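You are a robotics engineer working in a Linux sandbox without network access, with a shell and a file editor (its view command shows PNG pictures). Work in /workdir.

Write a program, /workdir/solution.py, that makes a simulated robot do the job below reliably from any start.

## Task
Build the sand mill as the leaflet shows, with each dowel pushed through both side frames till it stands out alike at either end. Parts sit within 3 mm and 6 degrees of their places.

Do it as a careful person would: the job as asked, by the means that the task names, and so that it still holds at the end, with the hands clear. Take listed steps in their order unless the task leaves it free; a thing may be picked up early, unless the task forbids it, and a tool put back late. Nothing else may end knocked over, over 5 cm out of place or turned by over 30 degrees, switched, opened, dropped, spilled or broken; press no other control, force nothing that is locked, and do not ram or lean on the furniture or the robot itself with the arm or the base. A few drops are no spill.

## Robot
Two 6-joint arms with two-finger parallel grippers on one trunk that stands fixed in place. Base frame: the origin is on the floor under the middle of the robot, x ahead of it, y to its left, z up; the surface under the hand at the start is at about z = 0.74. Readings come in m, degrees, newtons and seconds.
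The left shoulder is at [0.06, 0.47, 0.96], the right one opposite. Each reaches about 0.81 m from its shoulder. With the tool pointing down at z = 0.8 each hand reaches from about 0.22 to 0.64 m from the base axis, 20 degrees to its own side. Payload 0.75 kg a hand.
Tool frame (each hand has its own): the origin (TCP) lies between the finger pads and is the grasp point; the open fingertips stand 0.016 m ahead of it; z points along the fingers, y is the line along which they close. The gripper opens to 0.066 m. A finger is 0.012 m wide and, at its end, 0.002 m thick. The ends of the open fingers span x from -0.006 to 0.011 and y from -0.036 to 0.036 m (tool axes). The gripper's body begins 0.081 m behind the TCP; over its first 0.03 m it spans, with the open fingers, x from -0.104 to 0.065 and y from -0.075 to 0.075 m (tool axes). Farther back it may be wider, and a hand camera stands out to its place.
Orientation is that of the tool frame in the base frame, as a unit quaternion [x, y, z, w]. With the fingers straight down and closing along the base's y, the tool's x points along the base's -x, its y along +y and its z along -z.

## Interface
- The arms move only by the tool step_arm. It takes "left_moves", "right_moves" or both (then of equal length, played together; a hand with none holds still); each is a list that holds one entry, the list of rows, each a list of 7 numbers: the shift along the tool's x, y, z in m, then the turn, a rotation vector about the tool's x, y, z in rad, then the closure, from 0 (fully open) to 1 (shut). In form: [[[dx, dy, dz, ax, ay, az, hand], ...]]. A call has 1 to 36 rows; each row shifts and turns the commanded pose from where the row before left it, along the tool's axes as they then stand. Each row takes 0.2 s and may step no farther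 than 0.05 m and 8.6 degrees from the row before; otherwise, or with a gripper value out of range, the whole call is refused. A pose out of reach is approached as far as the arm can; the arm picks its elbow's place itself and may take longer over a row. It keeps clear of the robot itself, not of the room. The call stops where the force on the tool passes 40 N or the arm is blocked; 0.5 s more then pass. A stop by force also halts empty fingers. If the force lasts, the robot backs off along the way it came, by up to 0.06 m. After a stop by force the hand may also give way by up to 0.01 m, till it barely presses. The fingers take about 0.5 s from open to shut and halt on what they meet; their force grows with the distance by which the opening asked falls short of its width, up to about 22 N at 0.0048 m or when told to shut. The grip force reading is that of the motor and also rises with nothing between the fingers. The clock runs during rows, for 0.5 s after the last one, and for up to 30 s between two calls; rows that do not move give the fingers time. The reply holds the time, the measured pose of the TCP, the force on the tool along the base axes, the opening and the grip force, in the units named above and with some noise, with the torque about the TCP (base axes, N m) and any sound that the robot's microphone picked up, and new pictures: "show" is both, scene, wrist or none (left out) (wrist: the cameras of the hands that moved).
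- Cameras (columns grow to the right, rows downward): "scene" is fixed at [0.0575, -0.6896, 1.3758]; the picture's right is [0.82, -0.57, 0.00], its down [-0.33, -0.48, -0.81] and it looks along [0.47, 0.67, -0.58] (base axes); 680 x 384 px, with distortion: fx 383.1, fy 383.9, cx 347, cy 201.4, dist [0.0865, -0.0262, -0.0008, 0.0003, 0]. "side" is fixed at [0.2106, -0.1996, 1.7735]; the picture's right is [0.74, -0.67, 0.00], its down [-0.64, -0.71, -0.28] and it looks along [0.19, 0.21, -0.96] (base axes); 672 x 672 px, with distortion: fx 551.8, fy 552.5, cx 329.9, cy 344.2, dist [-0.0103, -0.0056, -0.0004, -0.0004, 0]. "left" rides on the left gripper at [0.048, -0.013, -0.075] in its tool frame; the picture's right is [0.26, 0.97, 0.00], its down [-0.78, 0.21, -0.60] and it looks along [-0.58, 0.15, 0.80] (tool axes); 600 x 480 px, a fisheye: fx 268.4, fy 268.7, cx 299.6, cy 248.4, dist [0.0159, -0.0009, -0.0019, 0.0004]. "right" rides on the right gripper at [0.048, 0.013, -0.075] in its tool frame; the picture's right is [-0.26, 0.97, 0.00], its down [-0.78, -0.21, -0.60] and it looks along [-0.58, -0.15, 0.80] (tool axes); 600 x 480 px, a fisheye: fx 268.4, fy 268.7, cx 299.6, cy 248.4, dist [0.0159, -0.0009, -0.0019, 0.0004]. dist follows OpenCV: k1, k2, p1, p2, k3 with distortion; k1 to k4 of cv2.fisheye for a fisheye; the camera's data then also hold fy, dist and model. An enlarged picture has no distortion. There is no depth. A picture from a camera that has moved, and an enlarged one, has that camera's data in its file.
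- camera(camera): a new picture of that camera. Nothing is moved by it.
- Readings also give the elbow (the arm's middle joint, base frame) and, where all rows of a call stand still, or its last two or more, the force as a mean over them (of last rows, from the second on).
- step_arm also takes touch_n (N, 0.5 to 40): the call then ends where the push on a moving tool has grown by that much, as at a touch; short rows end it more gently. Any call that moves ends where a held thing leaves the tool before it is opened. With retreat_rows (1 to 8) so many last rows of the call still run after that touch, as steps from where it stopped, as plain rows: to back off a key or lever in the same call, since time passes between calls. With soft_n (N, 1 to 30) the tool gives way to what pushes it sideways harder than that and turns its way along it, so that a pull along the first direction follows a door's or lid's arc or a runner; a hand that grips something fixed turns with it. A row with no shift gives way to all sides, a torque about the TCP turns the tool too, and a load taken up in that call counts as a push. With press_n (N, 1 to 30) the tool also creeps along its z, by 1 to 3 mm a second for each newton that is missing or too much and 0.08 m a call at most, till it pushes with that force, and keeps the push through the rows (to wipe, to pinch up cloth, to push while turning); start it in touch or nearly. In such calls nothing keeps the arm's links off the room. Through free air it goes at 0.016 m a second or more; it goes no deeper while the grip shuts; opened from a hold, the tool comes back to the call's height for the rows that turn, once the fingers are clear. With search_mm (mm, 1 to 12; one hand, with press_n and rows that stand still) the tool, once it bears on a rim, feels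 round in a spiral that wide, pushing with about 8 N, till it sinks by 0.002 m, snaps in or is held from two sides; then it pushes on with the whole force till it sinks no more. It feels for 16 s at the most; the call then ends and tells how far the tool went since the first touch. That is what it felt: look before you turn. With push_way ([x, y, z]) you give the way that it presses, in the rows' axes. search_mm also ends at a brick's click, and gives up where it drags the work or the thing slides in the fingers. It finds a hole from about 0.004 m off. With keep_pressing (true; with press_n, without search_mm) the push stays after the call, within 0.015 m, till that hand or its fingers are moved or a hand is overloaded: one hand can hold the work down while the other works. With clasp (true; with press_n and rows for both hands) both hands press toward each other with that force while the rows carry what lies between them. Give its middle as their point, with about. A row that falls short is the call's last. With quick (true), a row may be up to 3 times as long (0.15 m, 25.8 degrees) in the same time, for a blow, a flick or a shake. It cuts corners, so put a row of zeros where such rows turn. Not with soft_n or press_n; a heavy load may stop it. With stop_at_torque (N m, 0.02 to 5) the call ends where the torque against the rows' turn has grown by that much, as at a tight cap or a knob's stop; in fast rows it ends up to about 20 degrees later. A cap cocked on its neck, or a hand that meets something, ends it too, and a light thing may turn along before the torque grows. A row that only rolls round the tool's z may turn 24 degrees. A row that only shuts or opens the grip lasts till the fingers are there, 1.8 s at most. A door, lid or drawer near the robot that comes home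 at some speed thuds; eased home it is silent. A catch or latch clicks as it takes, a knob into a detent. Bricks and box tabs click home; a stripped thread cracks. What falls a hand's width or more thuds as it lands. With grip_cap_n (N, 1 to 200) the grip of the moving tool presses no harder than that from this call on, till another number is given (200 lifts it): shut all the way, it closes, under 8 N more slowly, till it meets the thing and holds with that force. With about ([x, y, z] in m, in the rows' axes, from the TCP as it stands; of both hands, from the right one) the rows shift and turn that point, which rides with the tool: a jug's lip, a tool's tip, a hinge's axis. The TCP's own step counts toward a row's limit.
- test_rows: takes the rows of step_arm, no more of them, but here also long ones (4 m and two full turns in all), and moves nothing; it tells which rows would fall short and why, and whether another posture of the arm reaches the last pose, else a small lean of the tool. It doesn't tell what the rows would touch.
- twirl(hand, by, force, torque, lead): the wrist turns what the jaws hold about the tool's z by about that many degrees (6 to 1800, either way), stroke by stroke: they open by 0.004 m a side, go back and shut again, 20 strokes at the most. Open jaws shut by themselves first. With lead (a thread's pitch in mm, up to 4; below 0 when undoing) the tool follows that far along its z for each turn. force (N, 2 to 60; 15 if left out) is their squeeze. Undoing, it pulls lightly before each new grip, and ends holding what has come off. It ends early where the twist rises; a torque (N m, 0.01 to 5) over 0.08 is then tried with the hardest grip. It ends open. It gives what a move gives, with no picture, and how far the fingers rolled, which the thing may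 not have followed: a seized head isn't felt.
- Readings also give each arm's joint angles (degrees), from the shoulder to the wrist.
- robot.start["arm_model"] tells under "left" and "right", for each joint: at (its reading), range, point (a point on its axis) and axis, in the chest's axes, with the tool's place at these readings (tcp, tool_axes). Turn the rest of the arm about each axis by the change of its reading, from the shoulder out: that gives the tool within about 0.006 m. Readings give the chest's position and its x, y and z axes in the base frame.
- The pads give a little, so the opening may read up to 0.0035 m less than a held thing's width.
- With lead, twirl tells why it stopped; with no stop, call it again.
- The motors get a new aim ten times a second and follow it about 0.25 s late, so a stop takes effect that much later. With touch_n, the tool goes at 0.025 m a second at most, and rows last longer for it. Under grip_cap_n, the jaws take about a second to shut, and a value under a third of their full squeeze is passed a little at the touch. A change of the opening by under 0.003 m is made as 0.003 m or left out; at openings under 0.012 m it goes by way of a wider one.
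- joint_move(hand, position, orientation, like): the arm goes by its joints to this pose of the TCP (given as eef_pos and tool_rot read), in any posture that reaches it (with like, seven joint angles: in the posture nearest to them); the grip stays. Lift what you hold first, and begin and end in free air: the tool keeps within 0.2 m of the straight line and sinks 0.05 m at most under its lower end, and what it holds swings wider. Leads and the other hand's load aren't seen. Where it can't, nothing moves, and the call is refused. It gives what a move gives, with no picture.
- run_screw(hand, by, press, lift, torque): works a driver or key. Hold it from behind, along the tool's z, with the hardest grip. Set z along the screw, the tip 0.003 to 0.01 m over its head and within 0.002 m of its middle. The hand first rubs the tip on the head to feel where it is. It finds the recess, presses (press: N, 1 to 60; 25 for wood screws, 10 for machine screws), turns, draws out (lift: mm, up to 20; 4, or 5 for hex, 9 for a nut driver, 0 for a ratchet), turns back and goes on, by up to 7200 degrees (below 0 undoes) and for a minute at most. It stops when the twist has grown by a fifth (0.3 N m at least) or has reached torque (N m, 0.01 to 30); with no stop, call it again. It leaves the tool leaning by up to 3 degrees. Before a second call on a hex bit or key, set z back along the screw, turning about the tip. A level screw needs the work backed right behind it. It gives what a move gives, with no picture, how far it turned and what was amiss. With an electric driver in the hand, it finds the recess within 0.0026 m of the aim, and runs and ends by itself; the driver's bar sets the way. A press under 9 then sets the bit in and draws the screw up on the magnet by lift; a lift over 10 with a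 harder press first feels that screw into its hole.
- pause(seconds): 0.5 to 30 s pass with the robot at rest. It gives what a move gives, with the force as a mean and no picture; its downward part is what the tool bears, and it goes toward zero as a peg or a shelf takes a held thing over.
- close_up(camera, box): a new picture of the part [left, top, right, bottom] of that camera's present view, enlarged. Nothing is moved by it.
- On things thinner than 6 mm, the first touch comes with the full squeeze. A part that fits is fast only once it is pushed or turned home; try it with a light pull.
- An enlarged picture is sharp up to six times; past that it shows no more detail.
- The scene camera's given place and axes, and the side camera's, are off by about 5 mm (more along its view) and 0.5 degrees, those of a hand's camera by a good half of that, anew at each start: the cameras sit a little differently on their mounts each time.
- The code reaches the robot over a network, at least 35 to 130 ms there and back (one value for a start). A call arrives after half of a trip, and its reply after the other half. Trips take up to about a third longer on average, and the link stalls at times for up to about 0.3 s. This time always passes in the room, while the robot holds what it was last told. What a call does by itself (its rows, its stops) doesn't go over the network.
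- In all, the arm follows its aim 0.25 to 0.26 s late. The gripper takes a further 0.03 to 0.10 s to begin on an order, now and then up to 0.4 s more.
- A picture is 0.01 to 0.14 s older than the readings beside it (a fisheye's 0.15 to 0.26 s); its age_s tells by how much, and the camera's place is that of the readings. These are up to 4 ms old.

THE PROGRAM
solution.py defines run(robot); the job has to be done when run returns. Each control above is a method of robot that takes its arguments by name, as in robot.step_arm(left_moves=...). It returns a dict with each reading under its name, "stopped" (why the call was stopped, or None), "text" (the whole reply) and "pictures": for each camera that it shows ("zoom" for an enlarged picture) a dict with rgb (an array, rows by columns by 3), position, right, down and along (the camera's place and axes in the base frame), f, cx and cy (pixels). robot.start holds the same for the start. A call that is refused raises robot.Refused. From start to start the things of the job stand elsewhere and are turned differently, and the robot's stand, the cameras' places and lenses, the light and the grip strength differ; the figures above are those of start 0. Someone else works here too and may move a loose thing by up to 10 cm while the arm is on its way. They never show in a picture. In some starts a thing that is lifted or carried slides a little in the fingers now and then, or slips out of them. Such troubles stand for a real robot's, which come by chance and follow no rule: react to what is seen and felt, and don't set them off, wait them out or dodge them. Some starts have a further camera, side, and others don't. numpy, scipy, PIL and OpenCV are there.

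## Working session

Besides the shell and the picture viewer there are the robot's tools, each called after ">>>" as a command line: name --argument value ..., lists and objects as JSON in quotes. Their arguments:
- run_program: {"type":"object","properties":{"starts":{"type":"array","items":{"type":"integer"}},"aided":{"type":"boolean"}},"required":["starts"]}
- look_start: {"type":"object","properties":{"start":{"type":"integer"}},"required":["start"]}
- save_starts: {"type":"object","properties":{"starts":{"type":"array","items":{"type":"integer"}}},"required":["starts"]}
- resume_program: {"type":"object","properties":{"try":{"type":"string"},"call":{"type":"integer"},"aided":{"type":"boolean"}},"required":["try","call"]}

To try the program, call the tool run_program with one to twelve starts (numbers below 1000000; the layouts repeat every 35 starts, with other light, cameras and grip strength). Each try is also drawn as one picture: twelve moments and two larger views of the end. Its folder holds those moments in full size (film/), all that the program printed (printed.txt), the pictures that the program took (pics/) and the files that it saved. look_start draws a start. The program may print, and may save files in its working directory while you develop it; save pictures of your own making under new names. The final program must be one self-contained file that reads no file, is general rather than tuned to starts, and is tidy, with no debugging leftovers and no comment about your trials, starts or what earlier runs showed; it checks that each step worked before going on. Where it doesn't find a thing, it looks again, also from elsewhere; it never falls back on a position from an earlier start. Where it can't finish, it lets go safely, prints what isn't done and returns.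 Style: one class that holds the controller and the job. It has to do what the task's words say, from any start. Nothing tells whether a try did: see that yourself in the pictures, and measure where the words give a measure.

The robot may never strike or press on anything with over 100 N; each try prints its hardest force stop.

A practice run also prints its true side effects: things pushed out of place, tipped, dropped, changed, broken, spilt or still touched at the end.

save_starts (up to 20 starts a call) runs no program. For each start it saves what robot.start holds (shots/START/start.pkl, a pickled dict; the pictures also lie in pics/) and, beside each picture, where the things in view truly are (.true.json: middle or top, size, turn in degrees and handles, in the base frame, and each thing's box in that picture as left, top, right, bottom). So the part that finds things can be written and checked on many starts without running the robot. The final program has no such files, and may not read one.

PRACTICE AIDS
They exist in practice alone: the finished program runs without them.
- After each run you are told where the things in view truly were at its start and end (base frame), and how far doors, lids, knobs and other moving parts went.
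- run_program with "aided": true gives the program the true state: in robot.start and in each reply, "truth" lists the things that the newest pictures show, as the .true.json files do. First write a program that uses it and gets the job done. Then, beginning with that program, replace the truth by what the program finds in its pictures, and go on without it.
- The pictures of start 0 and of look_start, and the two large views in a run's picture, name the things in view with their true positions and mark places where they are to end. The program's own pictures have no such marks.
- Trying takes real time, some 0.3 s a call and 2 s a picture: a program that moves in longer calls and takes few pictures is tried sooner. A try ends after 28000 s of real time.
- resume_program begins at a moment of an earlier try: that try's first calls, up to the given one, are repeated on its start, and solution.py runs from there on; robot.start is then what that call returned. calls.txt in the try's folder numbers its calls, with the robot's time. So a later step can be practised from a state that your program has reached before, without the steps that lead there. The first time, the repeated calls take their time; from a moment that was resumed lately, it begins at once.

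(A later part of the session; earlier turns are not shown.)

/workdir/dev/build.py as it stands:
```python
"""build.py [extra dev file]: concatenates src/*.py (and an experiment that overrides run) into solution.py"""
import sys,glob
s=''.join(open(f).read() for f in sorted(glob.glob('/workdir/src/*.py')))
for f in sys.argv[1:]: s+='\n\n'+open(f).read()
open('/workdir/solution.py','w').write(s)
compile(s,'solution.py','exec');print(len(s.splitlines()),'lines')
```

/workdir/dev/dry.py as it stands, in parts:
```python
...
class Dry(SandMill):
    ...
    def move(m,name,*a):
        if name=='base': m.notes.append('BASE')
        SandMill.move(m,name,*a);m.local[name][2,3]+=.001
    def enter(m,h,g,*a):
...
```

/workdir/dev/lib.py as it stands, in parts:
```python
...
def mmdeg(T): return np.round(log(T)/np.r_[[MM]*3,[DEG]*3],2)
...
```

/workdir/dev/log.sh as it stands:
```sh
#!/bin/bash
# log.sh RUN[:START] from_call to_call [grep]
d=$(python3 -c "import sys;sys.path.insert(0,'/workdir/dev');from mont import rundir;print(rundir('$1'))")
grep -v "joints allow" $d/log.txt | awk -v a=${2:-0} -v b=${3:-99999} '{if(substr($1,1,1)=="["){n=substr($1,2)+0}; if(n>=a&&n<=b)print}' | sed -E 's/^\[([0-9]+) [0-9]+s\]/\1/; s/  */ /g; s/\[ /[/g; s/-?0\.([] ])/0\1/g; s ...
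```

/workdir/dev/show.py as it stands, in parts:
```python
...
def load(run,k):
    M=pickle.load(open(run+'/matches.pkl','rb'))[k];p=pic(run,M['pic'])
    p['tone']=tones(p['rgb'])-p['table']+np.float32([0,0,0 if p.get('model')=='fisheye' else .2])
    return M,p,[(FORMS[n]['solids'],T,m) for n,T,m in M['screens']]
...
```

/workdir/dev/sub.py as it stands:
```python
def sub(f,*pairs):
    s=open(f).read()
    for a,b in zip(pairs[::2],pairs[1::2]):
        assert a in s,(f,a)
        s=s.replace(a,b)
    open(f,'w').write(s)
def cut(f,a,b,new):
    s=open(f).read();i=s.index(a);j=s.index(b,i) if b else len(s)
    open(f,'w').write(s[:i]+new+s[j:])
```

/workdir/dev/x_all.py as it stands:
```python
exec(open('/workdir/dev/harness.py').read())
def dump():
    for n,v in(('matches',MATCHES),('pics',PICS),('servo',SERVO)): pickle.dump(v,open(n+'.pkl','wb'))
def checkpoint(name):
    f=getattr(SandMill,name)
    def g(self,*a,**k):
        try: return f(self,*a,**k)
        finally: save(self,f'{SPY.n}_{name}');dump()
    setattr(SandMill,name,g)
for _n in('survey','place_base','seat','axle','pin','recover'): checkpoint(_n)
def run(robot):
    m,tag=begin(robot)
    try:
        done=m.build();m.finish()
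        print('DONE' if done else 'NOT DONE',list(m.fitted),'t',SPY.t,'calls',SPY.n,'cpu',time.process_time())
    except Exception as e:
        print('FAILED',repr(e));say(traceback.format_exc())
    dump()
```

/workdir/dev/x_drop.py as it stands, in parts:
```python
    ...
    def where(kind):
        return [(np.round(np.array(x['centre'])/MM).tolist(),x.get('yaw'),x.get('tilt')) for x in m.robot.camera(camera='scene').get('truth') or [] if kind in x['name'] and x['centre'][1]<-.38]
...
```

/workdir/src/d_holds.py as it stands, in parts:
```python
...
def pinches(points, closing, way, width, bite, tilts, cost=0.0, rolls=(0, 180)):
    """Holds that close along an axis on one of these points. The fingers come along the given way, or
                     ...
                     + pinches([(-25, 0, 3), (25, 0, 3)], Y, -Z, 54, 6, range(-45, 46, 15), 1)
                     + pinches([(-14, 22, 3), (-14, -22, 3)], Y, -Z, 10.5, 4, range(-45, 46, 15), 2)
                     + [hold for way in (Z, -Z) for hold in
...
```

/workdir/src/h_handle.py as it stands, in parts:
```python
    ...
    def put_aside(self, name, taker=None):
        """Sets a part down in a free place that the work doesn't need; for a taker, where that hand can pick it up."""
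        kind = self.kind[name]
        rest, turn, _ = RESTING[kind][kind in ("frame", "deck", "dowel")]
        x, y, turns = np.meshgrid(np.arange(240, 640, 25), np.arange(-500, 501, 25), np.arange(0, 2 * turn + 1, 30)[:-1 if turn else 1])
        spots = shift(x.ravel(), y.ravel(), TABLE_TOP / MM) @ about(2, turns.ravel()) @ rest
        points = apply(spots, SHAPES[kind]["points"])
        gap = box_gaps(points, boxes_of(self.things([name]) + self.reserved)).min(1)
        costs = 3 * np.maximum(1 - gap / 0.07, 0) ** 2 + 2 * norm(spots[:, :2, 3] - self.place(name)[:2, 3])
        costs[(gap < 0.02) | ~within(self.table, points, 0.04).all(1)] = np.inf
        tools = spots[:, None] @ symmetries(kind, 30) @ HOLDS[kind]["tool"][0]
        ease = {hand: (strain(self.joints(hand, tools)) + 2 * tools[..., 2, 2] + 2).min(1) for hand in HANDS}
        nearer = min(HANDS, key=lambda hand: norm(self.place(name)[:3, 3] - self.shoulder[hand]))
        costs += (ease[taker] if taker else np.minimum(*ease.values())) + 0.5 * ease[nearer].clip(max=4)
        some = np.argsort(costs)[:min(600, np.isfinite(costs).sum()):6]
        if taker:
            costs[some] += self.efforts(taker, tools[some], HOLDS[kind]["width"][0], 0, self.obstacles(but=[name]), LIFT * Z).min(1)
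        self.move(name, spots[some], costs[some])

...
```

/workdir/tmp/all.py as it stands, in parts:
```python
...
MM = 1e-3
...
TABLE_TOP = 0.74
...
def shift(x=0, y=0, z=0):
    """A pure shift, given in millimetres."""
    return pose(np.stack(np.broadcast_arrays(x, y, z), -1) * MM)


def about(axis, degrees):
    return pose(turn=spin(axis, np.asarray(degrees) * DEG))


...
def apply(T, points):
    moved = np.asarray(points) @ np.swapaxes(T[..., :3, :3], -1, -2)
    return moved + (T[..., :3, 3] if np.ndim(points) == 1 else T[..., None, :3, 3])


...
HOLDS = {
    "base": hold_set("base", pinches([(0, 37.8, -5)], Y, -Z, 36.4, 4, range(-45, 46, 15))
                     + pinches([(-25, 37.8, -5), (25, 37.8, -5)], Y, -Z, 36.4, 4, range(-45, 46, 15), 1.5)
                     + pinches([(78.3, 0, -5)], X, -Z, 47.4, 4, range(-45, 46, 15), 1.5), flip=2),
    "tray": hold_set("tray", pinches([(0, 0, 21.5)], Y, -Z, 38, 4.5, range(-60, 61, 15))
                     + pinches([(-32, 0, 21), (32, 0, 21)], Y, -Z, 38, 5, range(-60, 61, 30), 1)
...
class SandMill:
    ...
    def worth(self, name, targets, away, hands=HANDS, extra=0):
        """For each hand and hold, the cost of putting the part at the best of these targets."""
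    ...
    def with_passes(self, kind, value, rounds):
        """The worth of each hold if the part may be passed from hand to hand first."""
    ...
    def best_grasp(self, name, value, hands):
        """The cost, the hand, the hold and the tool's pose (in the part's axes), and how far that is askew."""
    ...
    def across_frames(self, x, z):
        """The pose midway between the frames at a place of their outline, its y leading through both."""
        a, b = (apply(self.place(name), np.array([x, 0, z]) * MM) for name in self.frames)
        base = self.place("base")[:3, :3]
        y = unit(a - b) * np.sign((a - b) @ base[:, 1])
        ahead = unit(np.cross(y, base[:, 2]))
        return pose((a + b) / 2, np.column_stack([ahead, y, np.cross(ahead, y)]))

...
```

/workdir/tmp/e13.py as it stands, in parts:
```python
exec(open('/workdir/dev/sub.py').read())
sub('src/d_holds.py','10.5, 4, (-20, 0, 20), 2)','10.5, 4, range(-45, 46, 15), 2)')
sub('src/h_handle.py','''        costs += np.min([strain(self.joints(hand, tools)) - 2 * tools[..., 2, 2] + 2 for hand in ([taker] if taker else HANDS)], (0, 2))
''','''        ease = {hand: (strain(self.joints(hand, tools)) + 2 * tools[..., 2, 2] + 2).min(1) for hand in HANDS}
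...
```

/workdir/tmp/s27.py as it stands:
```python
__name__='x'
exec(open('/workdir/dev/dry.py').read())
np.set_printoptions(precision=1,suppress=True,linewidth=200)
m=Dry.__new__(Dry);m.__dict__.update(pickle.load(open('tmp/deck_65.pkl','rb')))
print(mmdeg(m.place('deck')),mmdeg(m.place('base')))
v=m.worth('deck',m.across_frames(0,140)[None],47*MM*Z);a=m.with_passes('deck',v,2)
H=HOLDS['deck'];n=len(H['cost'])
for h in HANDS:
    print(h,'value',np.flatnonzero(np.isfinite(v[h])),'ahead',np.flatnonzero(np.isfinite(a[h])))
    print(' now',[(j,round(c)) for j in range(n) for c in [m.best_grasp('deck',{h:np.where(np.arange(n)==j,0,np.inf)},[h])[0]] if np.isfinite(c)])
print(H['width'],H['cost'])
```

```bash
cd /workdir && export OMP_NUM_THREADS=1 OPENBLAS_NUM_THREADS=1 && python3 dev/build.py dev/x_all.py && cat dev/lib.py | head -60 && time python3 tmp/s27.py; cat src/b_shapes.py | head -150
```

```text
2898 lines
import sys,glob,pickle,time
sys.path.insert(0,'/workdir/dev');sys.path.insert(0,'/workdir')
open('/workdir/tmp/all.py','w').write(''.join(open(_f).read() for _f in sorted(glob.glob('/workdir/src/*.py'))))
exec(compile(open('/workdir/tmp/all.py').read(),'/workdir/tmp/all.py','exec'))
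np.set_printoptions(precision=4,suppress=True,linewidth=200)
from mont import mont
def cam_T(p): return pose(p['position'],Rotation.from_matrix(np.array([p['right'],p['down'],p['along']]).T).as_matrix())
def mmdeg(T): return np.round(log(T)/np.r_[[MM]*3,[DEG]*3],2)
def draw(pic,items,scale=2,crop=True):
    im=cv2.resize(pic['rgb'][:,:,::-1],None,fx=scale,fy=scale,interpolation=cv2.INTER_CUBIC);al=[]
    for sh,T,hide in items:
        m=marks(pic,sh,T,hide,10000)
        if m is None: continue
        for u,n in zip(m['pixel'],m['normal']):
            c=(u+.5)*scale-.5;t=np.array([-n[1],n[0]])*2
            cv2.line(im,tuple(((c-t)*16).astype(int)),tuple(((c+t)*16).astype(int)),(255,0,255) if scale>2 else (0,255,0),1 if scale>2 else 2,cv2.LINE_AA,4);al.append(c)
    if crop and al:
        a=np.maximum(np.min(al,0)-30,0).astype(int);b=(np.max(al,0)+30).astype(int);im=im[a[1]:b[1],a[0]:b[0]]
    return im
exec(open('/workdir/dev/truth.py').read())
from tools_layout import things as layout_things
class FakeRobot:
    def __init__(s,start): s.start=start
def set_q(m,q,opening):
    for h in HANDS:
        block=m.block[h];keep=np.exp(-np.abs(q[h]-m.q[h]).sum()/0.8)
        m.cover[block]*=keep;m.cover[:,block]*=keep
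        m.loosen(h,(1-keep**2)*spread(.35,.1)+spread(.05,.015));m.local[h]=exp(keep*log(m.local[h]))
        m.local[h+' arm']=forward(q[h]+m.offsets[h]);m.q[h]=q[h];m.opening[h]=opening[h]
def fake(s):
    m=SandMill(FakeRobot(pickle.load(open(f'/workdir/shots/{s}/start.pkl','rb'))));n={}
    for kind,T in true_parts(layout_things(s)):
        n[kind]=n.get(kind,0)+1
        m.add(kind+(f' {n[kind]}' if kind in('frame','dowel','red') else ''),None,T,spread(.5,.5),kind)
    return m
def state(run,tag):
    from mont import rundir
    d=rundir(run);f=sorted(glob.glob(f'{d}/state_{tag}*.pkl'))[0];D=pickle.load(open(f,'rb'))[0]
    m=SandMill.__new__(SandMill);m.shunned={h:[] for h in HANDS};m.__dict__.update(D);m.fitted=dict.fromkeys(D['fitted'])
    st=pickle.load(open('/workdir/shots/0/start.pkl','rb'));m.lens={h:st['pictures'][h] for h in HANDS};return m
if 'say' not in dir():
    def say(*a): print(*a)
[ 688. -145.  752.    0.    0.  -82.] [385. 120. 758.   0.   0.  -0.]
left value [ 0  1  2  3  4  5  6  7  8  9 14 15 16 17 18 19 20 21 22 23 24 25 29 30 31 32 33 34 35 36 37 42 43 44 45 46 47 48 49 50 51 52 53 54 55 56 64 65 66 67 68 69] ahead [ 0  1  2  3  4  5  6  7  8  9 14 15 16 17 18 19 20 21 22 23 24 25 27 28 29 30 31 32 33 34 35 36 37 38 39 40 41 42 43 44 45 46 47 48 49 50 51 52 53 54 55 56 58 59 62 63 64 65 66 67 68 69]
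 now []
right value [] ahead [14 15 34 36 38 39 40 41 58 59 62 63 68]
 now [(53, 109), (54, 109), (55, 76), (56, 76), (57, 76)]
[54.  54.  54.  54.  54.  54.  54.  54.  54.  54.  54.  54.  54.  54.  54.  54.  54.  54.  54.  54.  54.  54.  54.  54.  54.  54.  54.  54.  54.  54.  54.  54.  54.  54.  54.  54.  54.  54.  54.
 54.  54.  54.  10.5 10.5 10.5 10.5 10.5 10.5 10.5 10.5 10.5 10.5 10.5 10.5 10.5 10.5 10.5 10.5 54.  54.  54.  54.  54.  54.  54.  54.  54.  54.  54.  54. ] [0. 0. 0. 0. 0. 0. 0. 0. 0. 0. 0. 0. 0. 0. 1. 1. 1. 1. 1. 1. 1. 1. 1. 1. 1. 1. 1. 1. 1. 1. 1. 1. 1. 1. 1. 1. 1. 1. 1. 1. 1. 1. 2. 2. 2. 2. 2. 2. 2. 2. 2. 2. 2. 2. 2. 2. 2. 2. 4. 4. 4. 4. 4. 4. 4. 4.
 4. 4. 4. 4.]


# ---------------------------------------------------------------- shapes of the parts
# Drawn in millimetres. A shape has samples of its edges (place, direction, and for each of the
# two faces that meet there its normal, width and material), cones for outlines that depend on
# the view, and convex solids for hiding and for clearance.

TABLE, TEAL, WOOD, BROWN, BLUE, YELLOW, RED, ORANGE, GREEN, WHITE, BEECH, END_GRAIN = range(12)
UPRIGHT = about(0, 90)


def edge_rows(points, along, face_a, face_b):
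    columns = [points, along]
    for normal, width, material in (face_a, face_b):
        columns += [normal, [width], [material]]
    return np.hstack([np.broadcast_to(c, (len(points), np.shape(c)[-1])) for c in columns])


def straight_edge(a, b, face_a, face_b, gap=3.0):
    a, b = np.array(a, float), np.array(b, float)
    count = max(1, round(np.linalg.norm(b - a) / gap))
    share = (np.arange(count)[:, None] + 1) / (count + 1)
    return edge_rows(a + share * (b - a), unit(b - a), face_a, face_b)


def round_edge(centre, radius, face_a, face_b, count=24):
    """A circle about z; each face's normal is given as (outward, upward)."""
    angle = (np.arange(count) + 0.5) * 2 * np.pi / count
    out = np.c_[np.cos(angle), np.sin(angle), 0 * angle]
    faces = [(unit(out * n[0] + Z * n[1]), w, m) for n, w, m in (face_a, face_b)]
    return edge_rows(centre + radius * out, np.cross(Z, out), *faces)


def cut_edges(path, levels, depth, face, side, width=10, gap=3.0):
    """Edges of a flat part along a path that has the material on its left; levels: (z, facing)."""
    rows = []
    for a, b in zip(path, path[1:]):
        out = unit(np.array([b[1] - a[1], a[0] - b[0], 0.0]))
        for z, facing in levels:
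            rows.append(straight_edge((*a, z), (*b, z), (Z * facing, width, face), (out, depth, side), gap))
    return rows


def outline(x0, x1, y0, y1, radius=0):
    if not radius:
        return [(x0, y0), (x1, y0), (x1, y1), (x0, y1), (x0, y0)]
    corners = [(x1 - radius, y0 + radius), (x1 - radius, y1 - radius),
               (x0 + radius, y1 - radius), (x0 + radius, y0 + radius)]
    path = [(x + radius * np.cos(a), y + radius * np.sin(a))
            for k, (x, y) in enumerate(corners) for a in (90 * k + np.arange(-90, 1, 30)) * DEG]
    return path + path[:1]


def window(x0, x1, y0, y1):
    return outline(x0, x1, y0, y1)[::-1]


def block(x0, x1, y0, y1, z0, z1):
    return np.array([(x, y, z) for x in (x0, x1) for y in (y0, y1) for z in (z0, z1)], float)


def turned(*profile, sides=12):
    return np.array([(r * np.cos(a), r * np.sin(a), z)
                     for r, z in profile for a in np.arange(sides) * 2 * np.pi / sides])


def solid(corners):
    """A convex body in metres, as its corners, its planes and a ball around it."""
    planes = np.unique(ConvexHull(corners).equations.round(7), axis=0)
    middle = (corners.min(0) + corners.max(0)) / 2
    return {"corners": corners, "planes": planes, "middle": middle,
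            "radius": np.linalg.norm(corners - middle, axis=1).max()}


def shape(rows, solids, cones=(), stand=np.eye(4), bulk=None, rounded=False):
    """Bulk is what others have to keep clear of: one box or cylinder around each of these bodies."""
    edges = np.vstack(rows) if rows else np.zeros((0, 16))
    for first in (0, 3, 6, 11):
        edges[:, first:first + 3] = edges[:, first:first + 3] @ stand[:3, :3].T
    edges[:, [0, 1, 2, 9, 14]] *= MM
    middles, sizes, points = [], [], []
    for corners in bulk or solids:
        middle, half = (corners.max(0) + corners.min(0)) / 2, np.ptp(corners, axis=0) / 2
        grid = np.stack(np.meshgrid(*[np.linspace(-1, 1, 2 + int(h / 11)) for h in half]), -1).reshape(-1, 3)
        grid = grid[np.abs(grid).max(1) == 1]
        if rounded:
            grid[:, :2] = unit(grid[:, :2]) * np.abs(grid[:, :2]).max(1, keepdims=True)
        middles.append(middle)
        sizes.append([*half, half[0] * rounded])
        points.append(middle + grid * half)
    return {"edges": edges, "cones": cones, "turned": rounded, "stand": stand,
            "solids": [solid(apply(stand, s) * MM) for s in solids],
            "boxes": stand @ pose(np.array(middles) * MM), "sizes": np.array(sizes) * MM,
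            "points": apply(stand, np.vstack(points) * MM)}


def base_shape():
    rim = outline(-102, 102, -56, 56, 10)
    rows = cut_edges(rim, [(0, 1)], 18, TEAL, BROWN, gap=5) + cut_edges(rim, [(-18, -1)], 18, WOOD, BROWN, gap=10)
    rows += cut_edges(window(-54.6, 54.6, -19.6, 19.6), [(0, 1)], 12, TEAL, BROWN, gap=4)
    for x in (-74, 74):
        for y in (-25, 25):
            rows += cut_edges(window(x - 12.15, x + 12.15, y - 3.15, y + 3.15), [(0, 1)], 6, TEAL, BROWN)
    walls = [(-100, 100, 19.6, 55), (-100, 100, -55, -19.6), (54.6, 101, -50, 50), (-101, -54.6, -50, 50)]
    return shape(rows, [block(*w, -18, 0) for w in walls] + [block(-55, 55, -20, 20, -18, -12)])


def tray_shape():
    rim = outline(-54, 54, -19, 19)
    rows = cut_edges(rim, [(26.5, 1)], 26, WHITE, WHITE, width=2.5) + cut_edges(rim, [(1, -1)], 26, WHITE, WHITE, gap=6)
    rows += cut_edges(window(-51.4, 51.4, -16.4, 16.4), [(26.5, 1)], 24, WHITE, WHITE, width=2.5, gap=5)
    rows += [straight_edge((x, y, 0), (x, y, 27), (X * np.sign(x), 30, WHITE), (Y * np.sign(y), 30, WHITE))
             for x, y in rim[:4]]
    walls = [(-54, 54, 16.5, 19), (-54, 54, -19, -16.5), (51.5, 54, -19, 19), (-54, -51.5, -19, 19)]
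    return shape(rows, [block(*w, 0, 27) for w in walls] + [block(-54, 54, -19, 19, 0, 2.5)])


def frame_shape():
    paths = [[(-86, 161), (-86, 140), (-90, 140), (-90, 0), (-86, 0), (-86, -6)],
             [(-62, -6), (-62, 0), (62, 0), (62, -6)],
             [(86, -6), (86, 0), (90, 0), (90, 140), (86, 140), (86, 161)],
             [(62, 161), (62, 140), (58, 140), (58, 66), (-2, 66), (-2, 106), (-58, 106),
              (-58, 140), (-62, 140), (-62, 161)],
             window(-58, 58, 16, 36), window(-58, -14, 48, 76)]
    rows = [r for path in paths for r in cut_edges(path, [(3, 1), (-3, -1)], 6, WOOD, BROWN, gap=4)]
    solids = [block(-58, 58, 0, 16, -3, 3), block(-58, 58, 36, 48, -3, 3), block(-14, 58, 48, 66, -3, 3),
              block(-14, -2, 66, 76, -3, 3), block(-58, -2, 76, 106, -3, 3)]
    for x, height in HOLES.values():
        rows += [round_edge((x, height, 3 * s), 5.15, ((0, s), 6, WOOD), ((-1, 0), 6, BROWN), 16) for s in (1, -1)]
    for x in (-74, 74):
        solids += [block(x - 16, x + 16, 0, 140, -3, 3),
                   np.vstack([block(x - 12, x + 12, -6, 161, -3, 3), block(x - 9, x + 9, -11, 167, -1, 1)])]
        for end, up in ((167.2, 1), (-11.5, -1)):
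            rows += [straight_edge((x - 9, end, s), (x + 9, end, s), (unit(Z * 3 * s + Y * up), 6, WOOD),
                                   (Y * up, 2, WOOD)) for s in (1, -1)]
    return shape(rows, solids, stand=UPRIGHT)


def deck_shape():
    pad = outline(54, 94, -36, 36, 5)
    half = [(54, -27)] + pad[12:16] + pad[:12] + [(54, 27), (-54, 27)]
    rows = []
    for s in (1, -1):
        path = [(s * x, s * y) for x, y in half]
        rows += cut_edges(path, [(6, 1)], 6, BLUE, BROWN, gap=4) + cut_edges(path, [(0, -1)], 6, WOOD, BROWN, gap=8)
        for y in (-25, 25):
            rows += cut_edges(window(74 * s - 12.2, 74 * s + 12.2, y - 3.2, y + 3.2), [(6, 1)], 6, BLUE, BROWN, 7)
    rows.append(round_edge((-14, 0, 6), 17.2, ((0, 1), 9, BLUE), ((-1, 0), 6, BROWN), 32))
    pieces = [(-55, 55, 17, 27), (-55, 55, -27, -17), (-55, -29, -17, 17), (1, 55, -17, 17), (55, 93, -35, 35), (-93, -55, -35, 35)]
    return shape(rows, [block(*piece, 0, 6) for piece in pieces])
real	0m4.417s
user	0m3.843s
sys	0m0.162s
```

```bash
cd /workdir && cat src/a_head.py src/d_arm.py
```

```text
"""Builds the sand mill with two arms and their hand cameras.

Pictures are matched against models of the parts. One Kalman filter keeps the poses of all parts
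together with the errors of both arms, so that each picture also calibrates the arm that took it.
"""
from contextlib import suppress
from functools import partial
from itertools import product

import cv2
import numpy as np
from scipy.sparse.csgraph import dijkstra
from scipy.spatial import ConvexHull
from scipy.spatial.transform import Rotation

cv2.setNumThreads(1)
MM = 1e-3
DEG = np.pi / 180
X, Y, Z = np.eye(3)
TABLE_TOP = 0.74


# ---------------------------------------------------------------- rigid motions
# Poses are 4 x 4 matrices; most of these functions also take stacks of them.

def spin(axis, angle):
    """The turn about axis 0, 1 or 2."""
    turn = np.zeros(np.shape(angle) + (3, 3))
    a, b = (axis + 1) % 3, (axis + 2) % 3
    turn[..., axis, axis] = 1
    turn[..., a, a] = turn[..., b, b] = np.cos(angle)
    turn[..., b, a] = np.sin(angle)
    turn[..., a, b] = -turn[..., b, a]
    return turn


def pose(place=(0, 0, 0), turn=np.eye(3)):
    T = np.zeros(np.broadcast_shapes(np.shape(place)[:-1], turn.shape[:-2]) + (4, 4))
    T[..., :3, :3], T[..., :3, 3], T[..., 3, 3] = turn, place, 1
    return T


def shift(x=0, y=0, z=0):
    """A pure shift, given in millimetres."""
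    return pose(np.stack(np.broadcast_arrays(x, y, z), -1) * MM)


def about(axis, degrees):
    return pose(turn=spin(axis, np.asarray(degrees) * DEG))


def inv(T):
    back = np.swapaxes(T[..., :3, :3], -1, -2)
    return pose(-(back @ T[..., :3, 3:])[..., 0], back)


def apply(T, points):
    moved = np.asarray(points) @ np.swapaxes(T[..., :3, :3], -1, -2)
    return moved + (T[..., :3, 3] if np.ndim(points) == 1 else T[..., None, :3, 3])


def exp(step):
    """The pose of a six-vector of shift and rotation vector."""
    return pose(step[..., :3], Rotation.from_rotvec(step[..., 3:]).as_matrix())


def log(T):
    return np.concatenate([T[..., :3, 3], Rotation.from_matrix(T[..., :3, :3]).as_rotvec()], -1)


def adjoint(T):
    """Maps a small motion given in T's own axes to the axes that T is given in."""
    A = np.zeros((6, 6))
    A[:3, :3] = A[3:, 3:] = T[:3, :3]
    A[:3, 3:] = np.cross(T[:3, 3], T[:3, :3].T).T
    return A


def norm(v):
    return np.sqrt(np.einsum("...i,...i", v, v))


def unit(v):
    return v / np.maximum(norm(v), 1e-12)[..., None]


def nearest(turns, T):
    """The one of these turns that is most like the pose's."""
    return turns[np.einsum("kij,ij->k", turns[:, :3, :3], T[:3, :3]).argmax()]


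def spread(mm, degrees):
    """A six-by-six covariance from deviations of place and turn (one value or three each)."""
    return np.diag(np.r_[np.broadcast_to(mm, 3) * MM, np.broadcast_to(degrees, 3) * DEG] ** 2)


# ---------------------------------------------------------------- the arms

HANDS = ("left", "right")
OTHER = {"left": "right", "right": "left"}
SIDE = {"left": 1, "right": -1}
JOINT_SIGNS = {"left": np.array([-1, 1, 1, -1, 1, -1]), "right": np.ones(6)}
# The range that is used: inside the stops, and clear of a straight elbow and a straight wrist.
JOINT_LOW = np.array([-100, -99, 22, -170, 15, -170]) * DEG
JOINT_HIGH = np.array([100, 66, 170, 170, 121, 170]) * DEG
UPPER_ARM, FOREARM, HAND = np.array([0.05955, 0, 0.3]), 0.3, 0.1997
FULL_OPENING = 66
PARKED = {hand: np.array([15 * SIDE[hand], -45, 115, 0, 75, 0]) * DEG for hand in HANDS}
COMPLIANCE = np.array([0.2, 0.165, 0.143, 0.5, 0.5, 0.5]) * DEG


def chain(q):
    """Each joint's axes, the elbow, the wrist and the tool's pose, all seen from the shoulder."""
    turns = [spin(2, q[..., 0])]
    for joint, axis in enumerate((1, 1, 2, 1, 2), 1):
        turns.append(turns[-1] @ spin(axis, q[..., joint]))
    elbow = turns[1] @ UPPER_ARM
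    wrist = elbow + FOREARM * turns[2][..., 2]
    return turns, elbow, wrist, pose(wrist + HAND * turns[5][..., 2], turns[5])


def forward(q):
    return chain(q)[3]


def jacobian(q):
    """How the tool moves, in its own axes, with each joint."""
    turns, elbow, wrist, T = chain(q)
    axes = np.array([turn[:, axis] for turn, axis in zip(turns, (2, 1, 1, 2, 1, 2))])
    levers = T[:3, 3] - np.array([0 * elbow, 0 * elbow, elbow, wrist, wrist, wrist])
    return np.c_[np.cross(axes, levers) @ T[:3, :3], axes @ T[:3, :3]].T


def backward(T):
    """The posture for a pose of the tool; not a number where the arm is too short."""
    wrist = T[..., :3, 3] - HAND * T[..., :3, 2]
    upper, kink = norm(UPPER_ARM), np.arctan2(UPPER_ARM[0], UPPER_ARM[2])
    cosine = (norm(wrist) ** 2 - upper ** 2 - FOREARM ** 2) / (2 * upper * FOREARM)
    bend = np.arccos(np.where(np.abs(cosine) < 1, cosine, np.nan))
    waist = np.arctan2(wrist[..., 1], wrist[..., 0])
    shoulder = (np.arctan2(norm(wrist[..., :2]), wrist[..., 2]) - kink
                - np.arctan2(FOREARM * np.sin(bend), upper + FOREARM * np.cos(bend)))
    M = spin(1, -shoulder - bend - kink) @ spin(2, -waist) @ T[..., :3, :3]
    return np.stack([waist, shoulder, bend + kink, np.arctan2(M[..., 1, 2], M[..., 0, 2]),
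                     np.arccos(np.clip(M[..., 2, 2], -1, 1)), np.arctan2(M[..., 2, 1], -M[..., 2, 0])], -1)


def wrist_reach(q):
    """How far the wrist is ahead of the waist's axis; right over it, the waist's angle would be undefined."""
    return UPPER_ARM[0] * np.cos(q[..., 1]) + UPPER_ARM[2] * np.sin(q[..., 1]) + FOREARM * np.sin(q[..., 1] + q[..., 2])


def strain(q):
    """A cost that grows toward the ends of the joints' range; infinite beyond them."""
    room = np.minimum(q - JOINT_LOW, JOINT_HIGH - q) / (np.array([20, 12, 25, 25, 20, 25]) * DEG)
    room[..., 0] = np.minimum(room[..., 0], (wrist_reach(q) - 0.07) / 0.04)
    room = np.nan_to_num(room, nan=-1)
    return np.where(room.min(-1) < 0, np.inf, (np.maximum(1 - room, 0) ** 2).sum(-1))


def aims_for(q, way):
    """The poses to ask for, so that the soft joints, which sag and stick, come to these postures going that way."""
    turns, elbow, wrist, T = chain(q)
    weights = ((elbow / 2, 7.8, 2), ((elbow + wrist) / 2, 6.9, 4), (0.55 * wrist + 0.45 * T[..., :3, 3], 7.8, 6))
    torque = np.zeros(q.shape)
    for joint, (axis, pivot) in enumerate(((1, 0), (1, elbow), (2, wrist), (1, wrist)), 1):
        for place, weight, joints in weights:
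            if joint < joints:
                torque[..., joint] -= weight * np.cross(turns[joint][..., axis], place - pivot)[..., 2]
    friction = (np.abs(torque) * [0, 0.118, 0.11, 0, 0, 0] + [0.16, -0.02, 0, 0.1, 0.17, 0.12]) * DEG
    return forward(q - torque * COMPLIANCE + way * friction)


def finger_section(depth):
    """Across a finger, that many millimetres behind its tip: x from and to, y from and to."""
    half, middle = np.interp(depth, (0, 66, 74), (5.5, 27.5, 19)), np.interp(depth, (0, 66), (3.5, 0.5))
    return middle - half, middle + half, 0.1 * min(depth, 66), np.interp(depth, (0, 49, 66), (2, 23.6, 25.5))


def finger_balls():
    balls = []
    for depth in (1.5, 5, 10, 16, 24, 34, 46, 60, 76):
        x0, x1, y0, y1 = finger_section(depth)
        radius = (y1 - y0) / 2
        count = 1 + int(np.ceil((x1 - x0 - 2 * radius) / (radius + 4)))
        balls += [(x, y0 + radius, 16 - depth, radius) for x in np.linspace(x0 + radius, x1 - radius, count)]
    return np.array(balls)


def finger_shape(sign):
    depths = (0, 20, 49, 66, 88)
    return shape([], [np.vstack([block(*finger_section(d), 16 - d, 16 - d) for d in ends]) * [1, sign, 1]
                      for ends in zip(depths, depths[1:])])


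def palm_shape(sign):
    return shape([], [block(-20, 20, -75, 75, -100, -73), block(47, 66, -10 - 13 * sign, 10 - 13 * sign, -95, -75),
                      block(-104, -55, -21, 21, -133, -90), block(-55, 0, -15, 15, -135, -105),
                      block(-30, 30, -32, 32, -220, -100)])


FINGER_BALLS = finger_balls()
FINGERS = {sign: finger_shape(sign) for sign in (1, -1)}
PALMS = {hand: palm_shape(SIDE[hand]) for hand in HANDS}
LINK = shape([], [block(-30, 45, -35, 35, -20, 300)])
TRUNK = [block(-200, 172, -620, 620, 770, 835), block(-40, 140, 380, 560, 835, 1000), block(-40, 140, -560, -380, 835, 1000)]
BODY, FURNITURE = shape([], TRUNK), shape([], [block(100, 1100, -900, 900, 700, 740), *TRUNK])
SITE = shape([], [block(-132, 132, -86, 86, -18, 170)])
UNKNOWN = shape([], [block(200, 1100, -900, 900, 500, 740)])


def hand_balls(hand, opening):
    """Balls (x, y, z, radius; tool axes, metres) that fill the gripper, opened that many millimetres."""
    finger = FINGER_BALLS + [0, opening / 2, 0, 0]
    palm = [(x, y, -87, 16) for x in (-7, 7) for y in np.linspace(-62, 62, 7)]
    palm += [(x, y, z, 14) for x in (-91, -68) for y in (-9, 9) for z in (-103, -120)]
    palm += [(56, -13 * SIDE[hand], -85, 16), (33, 0, -88, 9), (-40, 0, -122, 17)]
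    palm += [(0, 0, z, 36) for z in (-128, -165, -200)]
    return np.vstack([finger, finger * [1, -1, 1, 1], palm]) * MM


def box_gaps(points, boxes):
    """The distance of each point from the nearest of the boxes (negative inside)."""
    poses, sizes = boxes
    flat = points.reshape(-1, 3).astype(np.float32)
    low, high = flat.min(0), flat.max(0)
    reach = (np.abs(poses[:, :3, :3]) @ sizes[:, :3, None])[..., 0] + 0.08
    near = ((poses[:, :3, 3] + reach > low) & (poses[:, :3, 3] - reach < high)).all(1)
    gaps = np.full(len(flat), 0.08, np.float32)
    for back, (a, b, c, radius) in zip(inv(poses[near]).astype(np.float32), sizes[near].astype(np.float32)):
        x, y, z = np.abs(back[:3, :3] @ flat.T + back[:3, 3:])
        x, y, z = x - (a - radius), y - (b - radius), z - c
        side = np.hypot(np.maximum(x, 0), np.maximum(y, 0)) + np.minimum(np.maximum(x, y), 0) - radius
        np.minimum(gaps, np.hypot(np.maximum(side, 0), np.maximum(z, 0)) + np.minimum(np.maximum(side, z), 0), gaps)
    return gaps.reshape(points.shape[:-1])


def boxes_of(shapes):
    return np.concatenate([T @ form["boxes"] for form, T in shapes]), np.concatenate([form["sizes"] for form, _ in shapes])


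def joined(*boxes):
    return tuple(map(np.concatenate, zip(*boxes)))


def hand_shapes(hand, tool, opening):
    return [*((FINGERS[s], tool @ shift(y=s * opening / 2)) for s in (1, -1)), (PALMS[hand], tool)]


def pace(path, speed=1.0):
    """The running length of a path of postures, in rows at that share of the full speed."""
    T = forward(path)
    steps = np.maximum(norm(np.diff(T[:, :3, 3], axis=0)) / 0.036, np.abs(np.diff(path, axis=0)).max(1) / (8 * DEG))
    steps = np.maximum(steps, norm(log(inv(T[:-1]) @ T[1:])[:, 3:]) / (7 * DEG))
    return np.r_[0, np.cumsum(steps)] / speed


def resample(path, lengths, at):
    return np.stack([np.interp(at, lengths, joint) for joint in path.T], -1)


def between(a, b, count):
    return a + np.linspace(0, 1, count)[:, None] * (b - a)


def straight(A, B, count):
    """Poses along the straight line from A to B."""
    share = np.linspace(0, 1, count)[:, None]
    turn = Rotation.from_rotvec(share * log(inv(A) @ B)[3:]).as_matrix()
    return pose(A[:3, 3] + share * (B - A)[:3, 3], A[:3, :3] @ turn)


def pointing(azimuth, tilt, roll):
    """The tool leaning from straight down toward an azimuth; at roll 0 its camera is on the upper side."""
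    return about(2, azimuth) @ about(1, -np.asarray(tilt)) @ about(0, 180) @ about(2, roll)


def backing(tool, line):
    """The vector along that line which leads back from the tool."""
    return line * -np.sign(tool[..., :3, 2] @ line)[..., None]
```

```bash
cd /workdir && export OMP_NUM_THREADS=1 OPENBLAS_NUM_THREADS=1 && cat > tmp/e14.py <<'EOF'
exec(open('/workdir/dev/sub.py').read())
sub('src/d_holds.py','''                     + pinches([(-14, 22, 3), (-14, -22, 3)], Y''','''                     + pinches([(-42, 0, 3), (42, 0, 3)], Y, -Z, 54, 6, range(-30, 31, 30), 2.5)
                     + pinches([(-14, 22, 3), (-14, -22, 3)], Y''')
EOF
python3 tmp/e14.py && python3 tmp/s27.py | cut -c1-400 | head -5; ls runs | head -80; W=150 dev/log.sh 042:65 0 9999 deck 2>/dev/null | head -20
```

```text
[ 688. -145.  752.    0.    0.  -82.] [385. 120. 758.   0.   0.  -0.]
left value [ 0  1  2  3  4  5  6  7  8  9 14 15 16 17 18 19 20 21 22 23 24 25 29 30 31 32 33 34 35 36 37 42 43 44 45 46 47 48 49 50 51 52 53 54 55 56 57 58 59 60 61 62 63 64 72 73 74 75 76 77] ahead [ 0  1  2  3  4  5  6  7  8  9 14 15 16 17 18 19 20 21 22 23 24 25 27 28 29 30 31 32 33 34 35 36 37 38 39 40 41 42 43 44 45 46 47 48 49 50 51 52 53 54 55 56 57 58 59 60 61 62 63 64 66 67 68 69 70 71
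 72 73 74 75 76 77]
 now []
right value [] ahead [14 15 34 36 38 39 40 41 48 66 67 68 69 70 71 76]
015_start0
015_start1
015_start10
015_start11
015_start2
015_start3
015_start4
015_start5
015_start6
015_start7
015_start8
015_start9
030_start3
030_start43
035_start38
035_start73
036_start0
036_start3
036_start32
036_start9
037_start32
038_start103
038_start31
038_start60
039_start36
039_start37
039_start39
039_start40
039_start41
039_start42
039_start44
039_start45
040_start47
040_start48
040_start49
040_start50
040_start51
040_start52
041_start53
041_start54
041_start55
041_start56
041_start57
041_start58
042_start61
042_start62
042_start63
042_start64
042_start65
042_start66
042_start67
042_start68
043_start67
044_start67
045_start67
046_start67
047_start67
048_start67
049_start67
050_start67
051_start67
052_start67
053_start67
054_start69
054_start70
054_start71
054_start72
054_start74
054_start75
054_start76
054_start77
055_start2
056_start2
057_start76
057_start78
058_start79
058_start80
058_start81
058_start82
058_start83
20 m8 p3 l deck 0.95/0.92 n146 s0 [0.5 0.5 -0.2 -0.2 -0.1 0 ]
20 m9 p6 r deck 0.81/0.72 n280 s1 [-1.6 -1.7 0.7 -0.2 0 -0.1]
20 m10 p5 r deck 0.81/0.71 n276 s1 [-0.6 -0.5 0.8 -0.2 -0.1 0 ]
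20 m11 p7 r deck 0.82/0.73 n267 s0 [-0.4 -0.2 -0.1 0 0.1 0 ]
20 m12 p1 l deck 0.81/0.77 n94 s0 [0.3 0.1 -0.1 -0.1 0 0 ]
20 m13 p4 l deck: None
20 m14 p8 r deck: None
20 FOUND deck [693.4 -148.3 752.1 -0.7 0.4 -82.4] 30.3
699 seat deck 27 ['frame 1', 'frame 2'] base
699 fetch deck
699 pick right deck 53
699 grip right deck 53
702 m807 p261 r deck 0.83/0.77 n267 s6 [-0.2 0 -0.7 0.6 0 -0.1]
703 m808 p262 rz deck 0.87/0.83 n283 s3 [-0.2 0 -0.1 0.3 0 0 ]
706 m809 p263 r deck 0.82/0.74 n162 s2 [-0.3 0 0.2 0.2 0 0 ]
711 m810 p264 r deck WIDE 0.81/0.57 n66 s14 [1.2 -2.4 -2.8 -19.8 -5.3 -1.3]
711 SETBACK ("the deck can't be passed on",) ['assemble', 'g', 'g', 'seat', 'g', 'fetch', 'g', 'hand_over']
712 seat deck 27 ['frame 1', 'frame 2'] base
712 fetch deck
712 SETBACK ("the deck can't be passed on",) ['assemble', 'g', 'g', 'seat', 'g', 'fetch', 'g', 'hand_over']
```

```bash
cd /workdir && export OMP_NUM_THREADS=1 OPENBLAS_NUM_THREADS=1 && W=150 dev/log.sh 042:65 711 9999 | grep -v ' m[0-9]* p[0-9]' | head -30; cat > tmp/s28.py <<'EOF'
__name__='x'
exec(open('/workdir/dev/dry.py').read())
np.set_printoptions(precision=1,suppress=True,linewidth=200)
m=Dry.__new__(Dry);m.__dict__.update(pickle.load(open('tmp/deck_65.pkl','rb')))
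v=m.worth('deck',m.across_frames(0,140)[None],47*MM*Z);a=m.with_passes('deck',v,2)
H=HOLDS['deck'];n=len(H['cost'])
for j in range(n):
    c,h,_,g,ask=m.best_grasp('deck',{'right':np.where(np.arange(n)==j,0,np.inf)},['right'])
    T=H['tool'][j]
    if H['width'][j]<20 or np.isfinite(c): print(j,apply(T,H['pad'][j])/MM,'z',T[:3,2],'x',T[:3,0],'cost',round(c,1),'left',round(v['left'][j],1),'ahead',round(a['right'][j],1), ask is not None and mmdeg(ask)[3])
EOF
python3 tmp/s28.py; sed -n 150,222p src/b_shapes.py
```

```text
711 hand_over right
711 SAVED 711_seat
711 SETBACK ("the deck can't be passed on",) ['assemble', 'g', 'g', 'seat', 'g', 'fetch', 'g', 'hand_over']
711 recover False
711 limit_grip left 200
711 -> left tcp [290.33 99.06 979.78] open 46.1 F [-0.7, 0.0, -1.1] grip 0.0
711 limit_grip right 200
711 -> right tcp [660.33 -137.61 797.73] open 9.7 F [4.3, 3.0, -2.6] grip 33.2
712 withdraw left
712 withdraw right
712 SAVED 712_recover
712 seat deck 27 ['frame 1', 'frame 2'] base
712 empty_hands
712 fetch deck
712 hand_over right
712 SAVED 712_seat
712 SETBACK ("the deck can't be passed on",) ['assemble', 'g', 'g', 'seat', 'g', 'fetch', 'g', 'hand_over']
712 recover True
712 limit_grip left 200
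712 -> left tcp [290.33 99.06 979.7 ] open 46.1 F [0.3, 0.4, -0.1] grip 0.1
712 limit_grip right 200
712 -> right tcp [660.36 -137.64 798.7 ] open 9.7 F [4.6, 2.5, -2.5] grip 33.5
713 withdraw left
713 withdraw right
713 empty_hands
713 put_aside deck
713 move deck
713 fetch deck
713 hand_over right
713 lay_down right
50 [-14.  22.   3.] z [ 0.5  0.  -0.9] x [-0.9  0.  -0.5] cost inf left 2.1 ahead inf False
51 [-14.  22.   3.] z [ 0.3  0.  -1. ] x [-1.   0.  -0.3] cost inf left 2.0 ahead inf False
52 [-14.  22.   3.] z [ 0.3  0.  -1. ] x [1.  0.  0.3] cost inf left 2.0 ahead inf False
53 [-14.  22.   3.] z [ 0.  0. -1.] x [-1.  0.  0.] cost inf left 2.0 ahead inf False
54 [-14.  22.   3.] z [ 0.  0. -1.] x [1. 0. 0.] cost inf left 2.0 ahead inf False
55 [-14.  22.   3.] z [-0.3  0.  -1. ] x [-1.   0.   0.3] cost inf left 2.0 ahead inf False
56 [-14.  22.   3.] z [-0.3  0.  -1. ] x [ 1.   0.  -0.3] cost inf left 2.0 ahead inf False
57 [-14.  22.   3.] z [-0.5  0.  -0.9] x [ 0.9  0.  -0.5] cost inf left 2.3 ahead inf False
58 [-14. -22.   3.] z [ 0.5  0.  -0.9] x [-0.9  0.  -0.5] cost inf left 2.1 ahead inf False
59 [-14. -22.   3.] z [ 0.3  0.  -1. ] x [-1.   0.  -0.3] cost inf left 2.0 ahead inf False
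60 [-14. -22.   3.] z [ 0.3  0.  -1. ] x [1.  0.  0.3] cost inf left 2.0 ahead inf False
61 [-14. -22.   3.] z [ 0.  0. -1.] x [-1.  0.  0.] cost 108.8 left 2.0 ahead inf -36.0
62 [-14. -22.   3.] z [ 0.  0. -1.] x [1. 0. 0.] cost 108.9 left 2.0 ahead inf 36.0
63 [-14. -22.   3.] z [-0.3  0.  -1. ] x [-1.   0.   0.3] cost 75.7 left 2.0 ahead inf -30.0
64 [-14. -22.   3.] z [-0.3  0.  -1. ] x [ 1.   0.  -0.3] cost 75.7 left 2.0 ahead inf 30.0
65 [-14. -22.   3.] z [-0.5  0.  -0.9] x [ 0.9  0.  -0.5] cost 75.7 left inf ahead inf 30.0
    return shape(rows, [block(*piece, 0, 6) for piece in pieces])


def turned_shape(profile, rims, material, solids, stand=np.eye(4), rows=(), bulk=None):
    """A part turned about z. The profile (radius, height) runs up its outside and down its inside."""
    materials = np.broadcast_to(material, len(profile) - 1)
    faces = [((z1 - z0, r0 - r1), np.hypot(r1 - r0, z1 - z0) + 8 * (r0 != r1 and z0 != z1), m)
             for (r0, z0), (r1, z1), m in zip(profile, profile[1:], materials)]
    rows = list(rows) + [round_edge((0, 0, profile[k][1]), profile[k][0], faces[k - 1], faces[k],
                                    max(20, int(1.6 * profile[k][0]))) for k in rims]
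    cones = [(*a, *b, m) for a, b, m in zip(profile, profile[1:], materials) if b[1] > a[1] + 2]
    return shape(rows, solids, cones, stand, bulk, rounded=True)


def dowel_shape():
    profile = [(0, -48), (3.4, -48), (5, -45.4), (5, 45.4), (3.4, 48), (0, 48)]
    materials = [END_GRAIN, END_GRAIN, BEECH, END_GRAIN, END_GRAIN]
    return turned_shape(profile, (1, 2, 3, 4), materials, [turned(*profile[1:5], sides=8)], UPRIGHT)


def hopper_shape():
    profile = [(0, 0), (16, 0), (17, 2), (17, 12), (20, 12), (27, 28), (27, 44), (24, 44), (24, 28)]
    return turned_shape(profile, (1, 6, 7), ORANGE, [turned(*profile[1:4]), turned(*profile[4:7], sides=16)])


def sieve_shape():
    profile = [(0, 0), (22.1, 0), (23.7, 2.5), (23.7, 7), (27, 7), (27, 21), (24, 21), (24, 9)]
    return turned_shape(profile, (1, 4, 5, 6), GREEN, [turned(*profile[1:4]), turned(*profile[4:6], sides=16)])


def wheel_shape(colour):
    """Eight paddles on a hub. The clear discs beside them hardly show in a picture."""
    rows, hub = [], turned((10, -20), (10, 20), sides=8)
    solids = [hub]
    for k in range(8):
        out, across = spin(2, 45 * k * DEG)[:, :2].T
        for s in (1, -1):
            flank, tip = (across * s, 15, colour), (out, 2, colour)
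            inner, outer = 13 * out + 1.1 * s * across, 27.7 * out + 1.1 * s * across
            rows.append(straight_edge(outer - 17 * Z, outer + 17 * Z, flank, tip, 4))
            rows += [straight_edge(inner + 17 * e * Z, outer + 17 * e * Z, flank, (e * Z, 2, colour), 4) for e in (1, -1)]
        solids.append(block(0, 27.7, -1.1, 1.1, -17, 17) @ spin(2, 45 * k * DEG).T)
    profile = [(5.5, -18), (7, -20), (10, -20), (10, 20), (7, 20), (5.5, 18)]
    wheel = turned_shape(profile, (1, 2, 3, 4), colour, solids, UPRIGHT, rows, [hub, turned((28, -19), (28, 19))])
    return dict(wheel, pane=np.array([17, 2, 28]) * MM)


def board_shape(length, width, thick, radius, height):
    rim = outline(-length / 2, length / 2, -width / 2, width / 2, radius)
    rows = cut_edges(rim, [(thick, 1), (0, -1)], thick, WOOD, BROWN, gap=6)
    return shape(rows, [block(1 - length / 2, length / 2 - 1, 1 - width / 2, width / 2 - 1, 0, thick)],
                 bulk=[block(-length / 2, length / 2, -width / 2, width / 2, 0, height)])


def rest_shape():
    """The dowels' rest: a board between two notched rails."""
    rails = [(-90, 90, 25, 31), (-90, 90, -31, -25)]
    return shape([], [block(-88, 88, -25, 25, 0, 4)] + [block(*rail, 0, 9) for rail in rails],
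                 bulk=[block(-88, 88, -25, 25, 0, 4)] + [block(*rail, 0, 16) for rail in rails])


def leaflet_shape():
    rows = cut_edges(outline(0, 350, -206.5, 206.5), [(0, 1)], 1, WHITE, WHITE, width=20, gap=12)
    return shape(rows, [block(0, 350, -206, 206, -30, 0)], stand=about(1, -43))


WHEELS = ("yellow", "red")
HOLES = {"low axle": (24, 54), "high axle": (-26, 94), "low pin": (74, 151.8), "high pin": (-74, 151.8)}
SHAPES = {"base": base_shape(), "tray": tray_shape(), "frame": frame_shape(), "deck": deck_shape(),
          "dowel": dowel_shape(), "hopper": hopper_shape(), "sieve": sieve_shape(),
          "yellow": wheel_shape(YELLOW), "red": wheel_shape(RED), "rack": board_shape(196, 96, 18, 8, 18),
          "cradle": board_shape(160, 60, 4, 5, 10), "rest": rest_shape(), "leaflet": leaflet_shape(),
          "prop": shape([], [block(-60, 60, -25, 25, 0, 11)])}
```

```bash
cd /workdir && export OMP_NUM_THREADS=1 OPENBLAS_NUM_THREADS=1 && cat > tmp/e15.py <<'EOF'
exec(open('/workdir/dev/sub.py').read())
sub('src/d_holds.py','''                     + pinches([(-42, 0, 3), (42, 0, 3)], Y, -Z, 54, 6, range(-30, 31, 30), 2.5)
''','')
sub('src/h_handle.py','''        spots = shift(x.ravel(), y.ravel(), TABLE_TOP / MM) @ about(2, turns.ravel()) @ rest
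''','''        # The fingertips stand out below the deck, so it is let go a little above the table.
        spots = shift(x.ravel(), y.ravel(), TABLE_TOP / MM + 5 * (kind == "deck")) @ about(2, turns.ravel()) @ rest
''')
EOF
python3 tmp/e15.py && grep -n "def ground" -A16 src/*.py && sed -i 's/SandMill.move(m,name,\*a);m.local\[name\]\[2,3\]+=.001/SandMill.move(m,name,*a);m.local[name][2,3]+=.001\n        if name=="deck": m.local[name][2,3]=.74/' dev/dry.py && time python3 dev/dry.py 65 30 100 135
```

```text
src/f_sight2.py:83:    def ground(self, name, height=3):
src/f_sight2.py-84-        """Takes in that a part lies on the table, if it seems to come within so many millimetres of it."""
src/f_sight2.py-85-        points = SHAPES[self.kind[name]]["points"]
src/f_sight2.py-86-        for _ in range(3):
src/f_sight2.py-87-            heights = apply(self.place(name), points)[:, 2] - TABLE_TOP
src/f_sight2.py-88-            if heights.min() < height * MM:
src/f_sight2.py-89-                rates = adjoint(pose(-points[heights.argmin()])) @ self.rates(name)
src/f_sight2.py-90-                self.assume(self.place(name)[2:3, :3] @ rates[:3], [-heights.min()], 0.3 * MM)
src/f_sight2.py-91-
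src/f_sight2.py-92-    def missing(self, *kinds):
src/f_sight2.py-93-        return [name for kind in kinds for name in NAMES.get(kind, [kind]) if name not in self.kind]
src/f_sight2.py-94-
src/f_sight2.py-95-    def overview(self, hand, x, y, tilt, distance):
src/f_sight2.py-96-        tool = shift(x, y * SIDE[hand], TABLE_TOP / MM) @ pointing(0, tilt, 180) @ shift(z=-distance)
src/f_sight2.py-97-        self.step_aside(OTHER[hand])
src/f_sight2.py-98-        self.go(hand, self.joints(hand, tool))
src/f_sight2.py-99-
65 ok l [385 120   0] t1026 laden760 risk863 cpu51 BASE aside:yellow >do141 e77/91 aside:red >do72 e85/101 aside:deck deck#56 deck#65 >do63 >do148 e83/85 >do74 >do174 e67/107
30 ok r [355 -15   0] t958 laden718 risk880 cpu45 aside:hopper BASE >do162 e59/116 >do165 e72/128 deck#56 >do118 e60/103 >do152 e39/131
100 ok r [355 -15   0] t951 laden707 risk870 cpu44 aside:hopper BASE >do197 e62/116 >do141 e71/126 deck#56 >do192 e63/103 >do142 e46/131
135 ok r [355 -15   0] t959 laden729 risk881 cpu44 aside:hopper BASE >do163 e63/117 >do169 e71/126 deck#56 >do122 e64/103 >do156 e44/132
real	1m40.315s
user	3m3.804s
sys	0m1.109s
```

```bash
cd /workdir && export OMP_NUM_THREADS=1 OPENBLAS_NUM_THREADS=1 && python3 dev/build.py dev/x_all.py && cp -r src src_bak_2200 && (nohup nice -n 19 python3 dev/dry.py $(seq 70 104) > tmp/dry_all2.txt 2>&1 &) ; df -h /workdir | tail -1; du -sh runs
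```

```text
2899 lines
/dev/vda        252G   14G   68G  17% /
12G	runs
```

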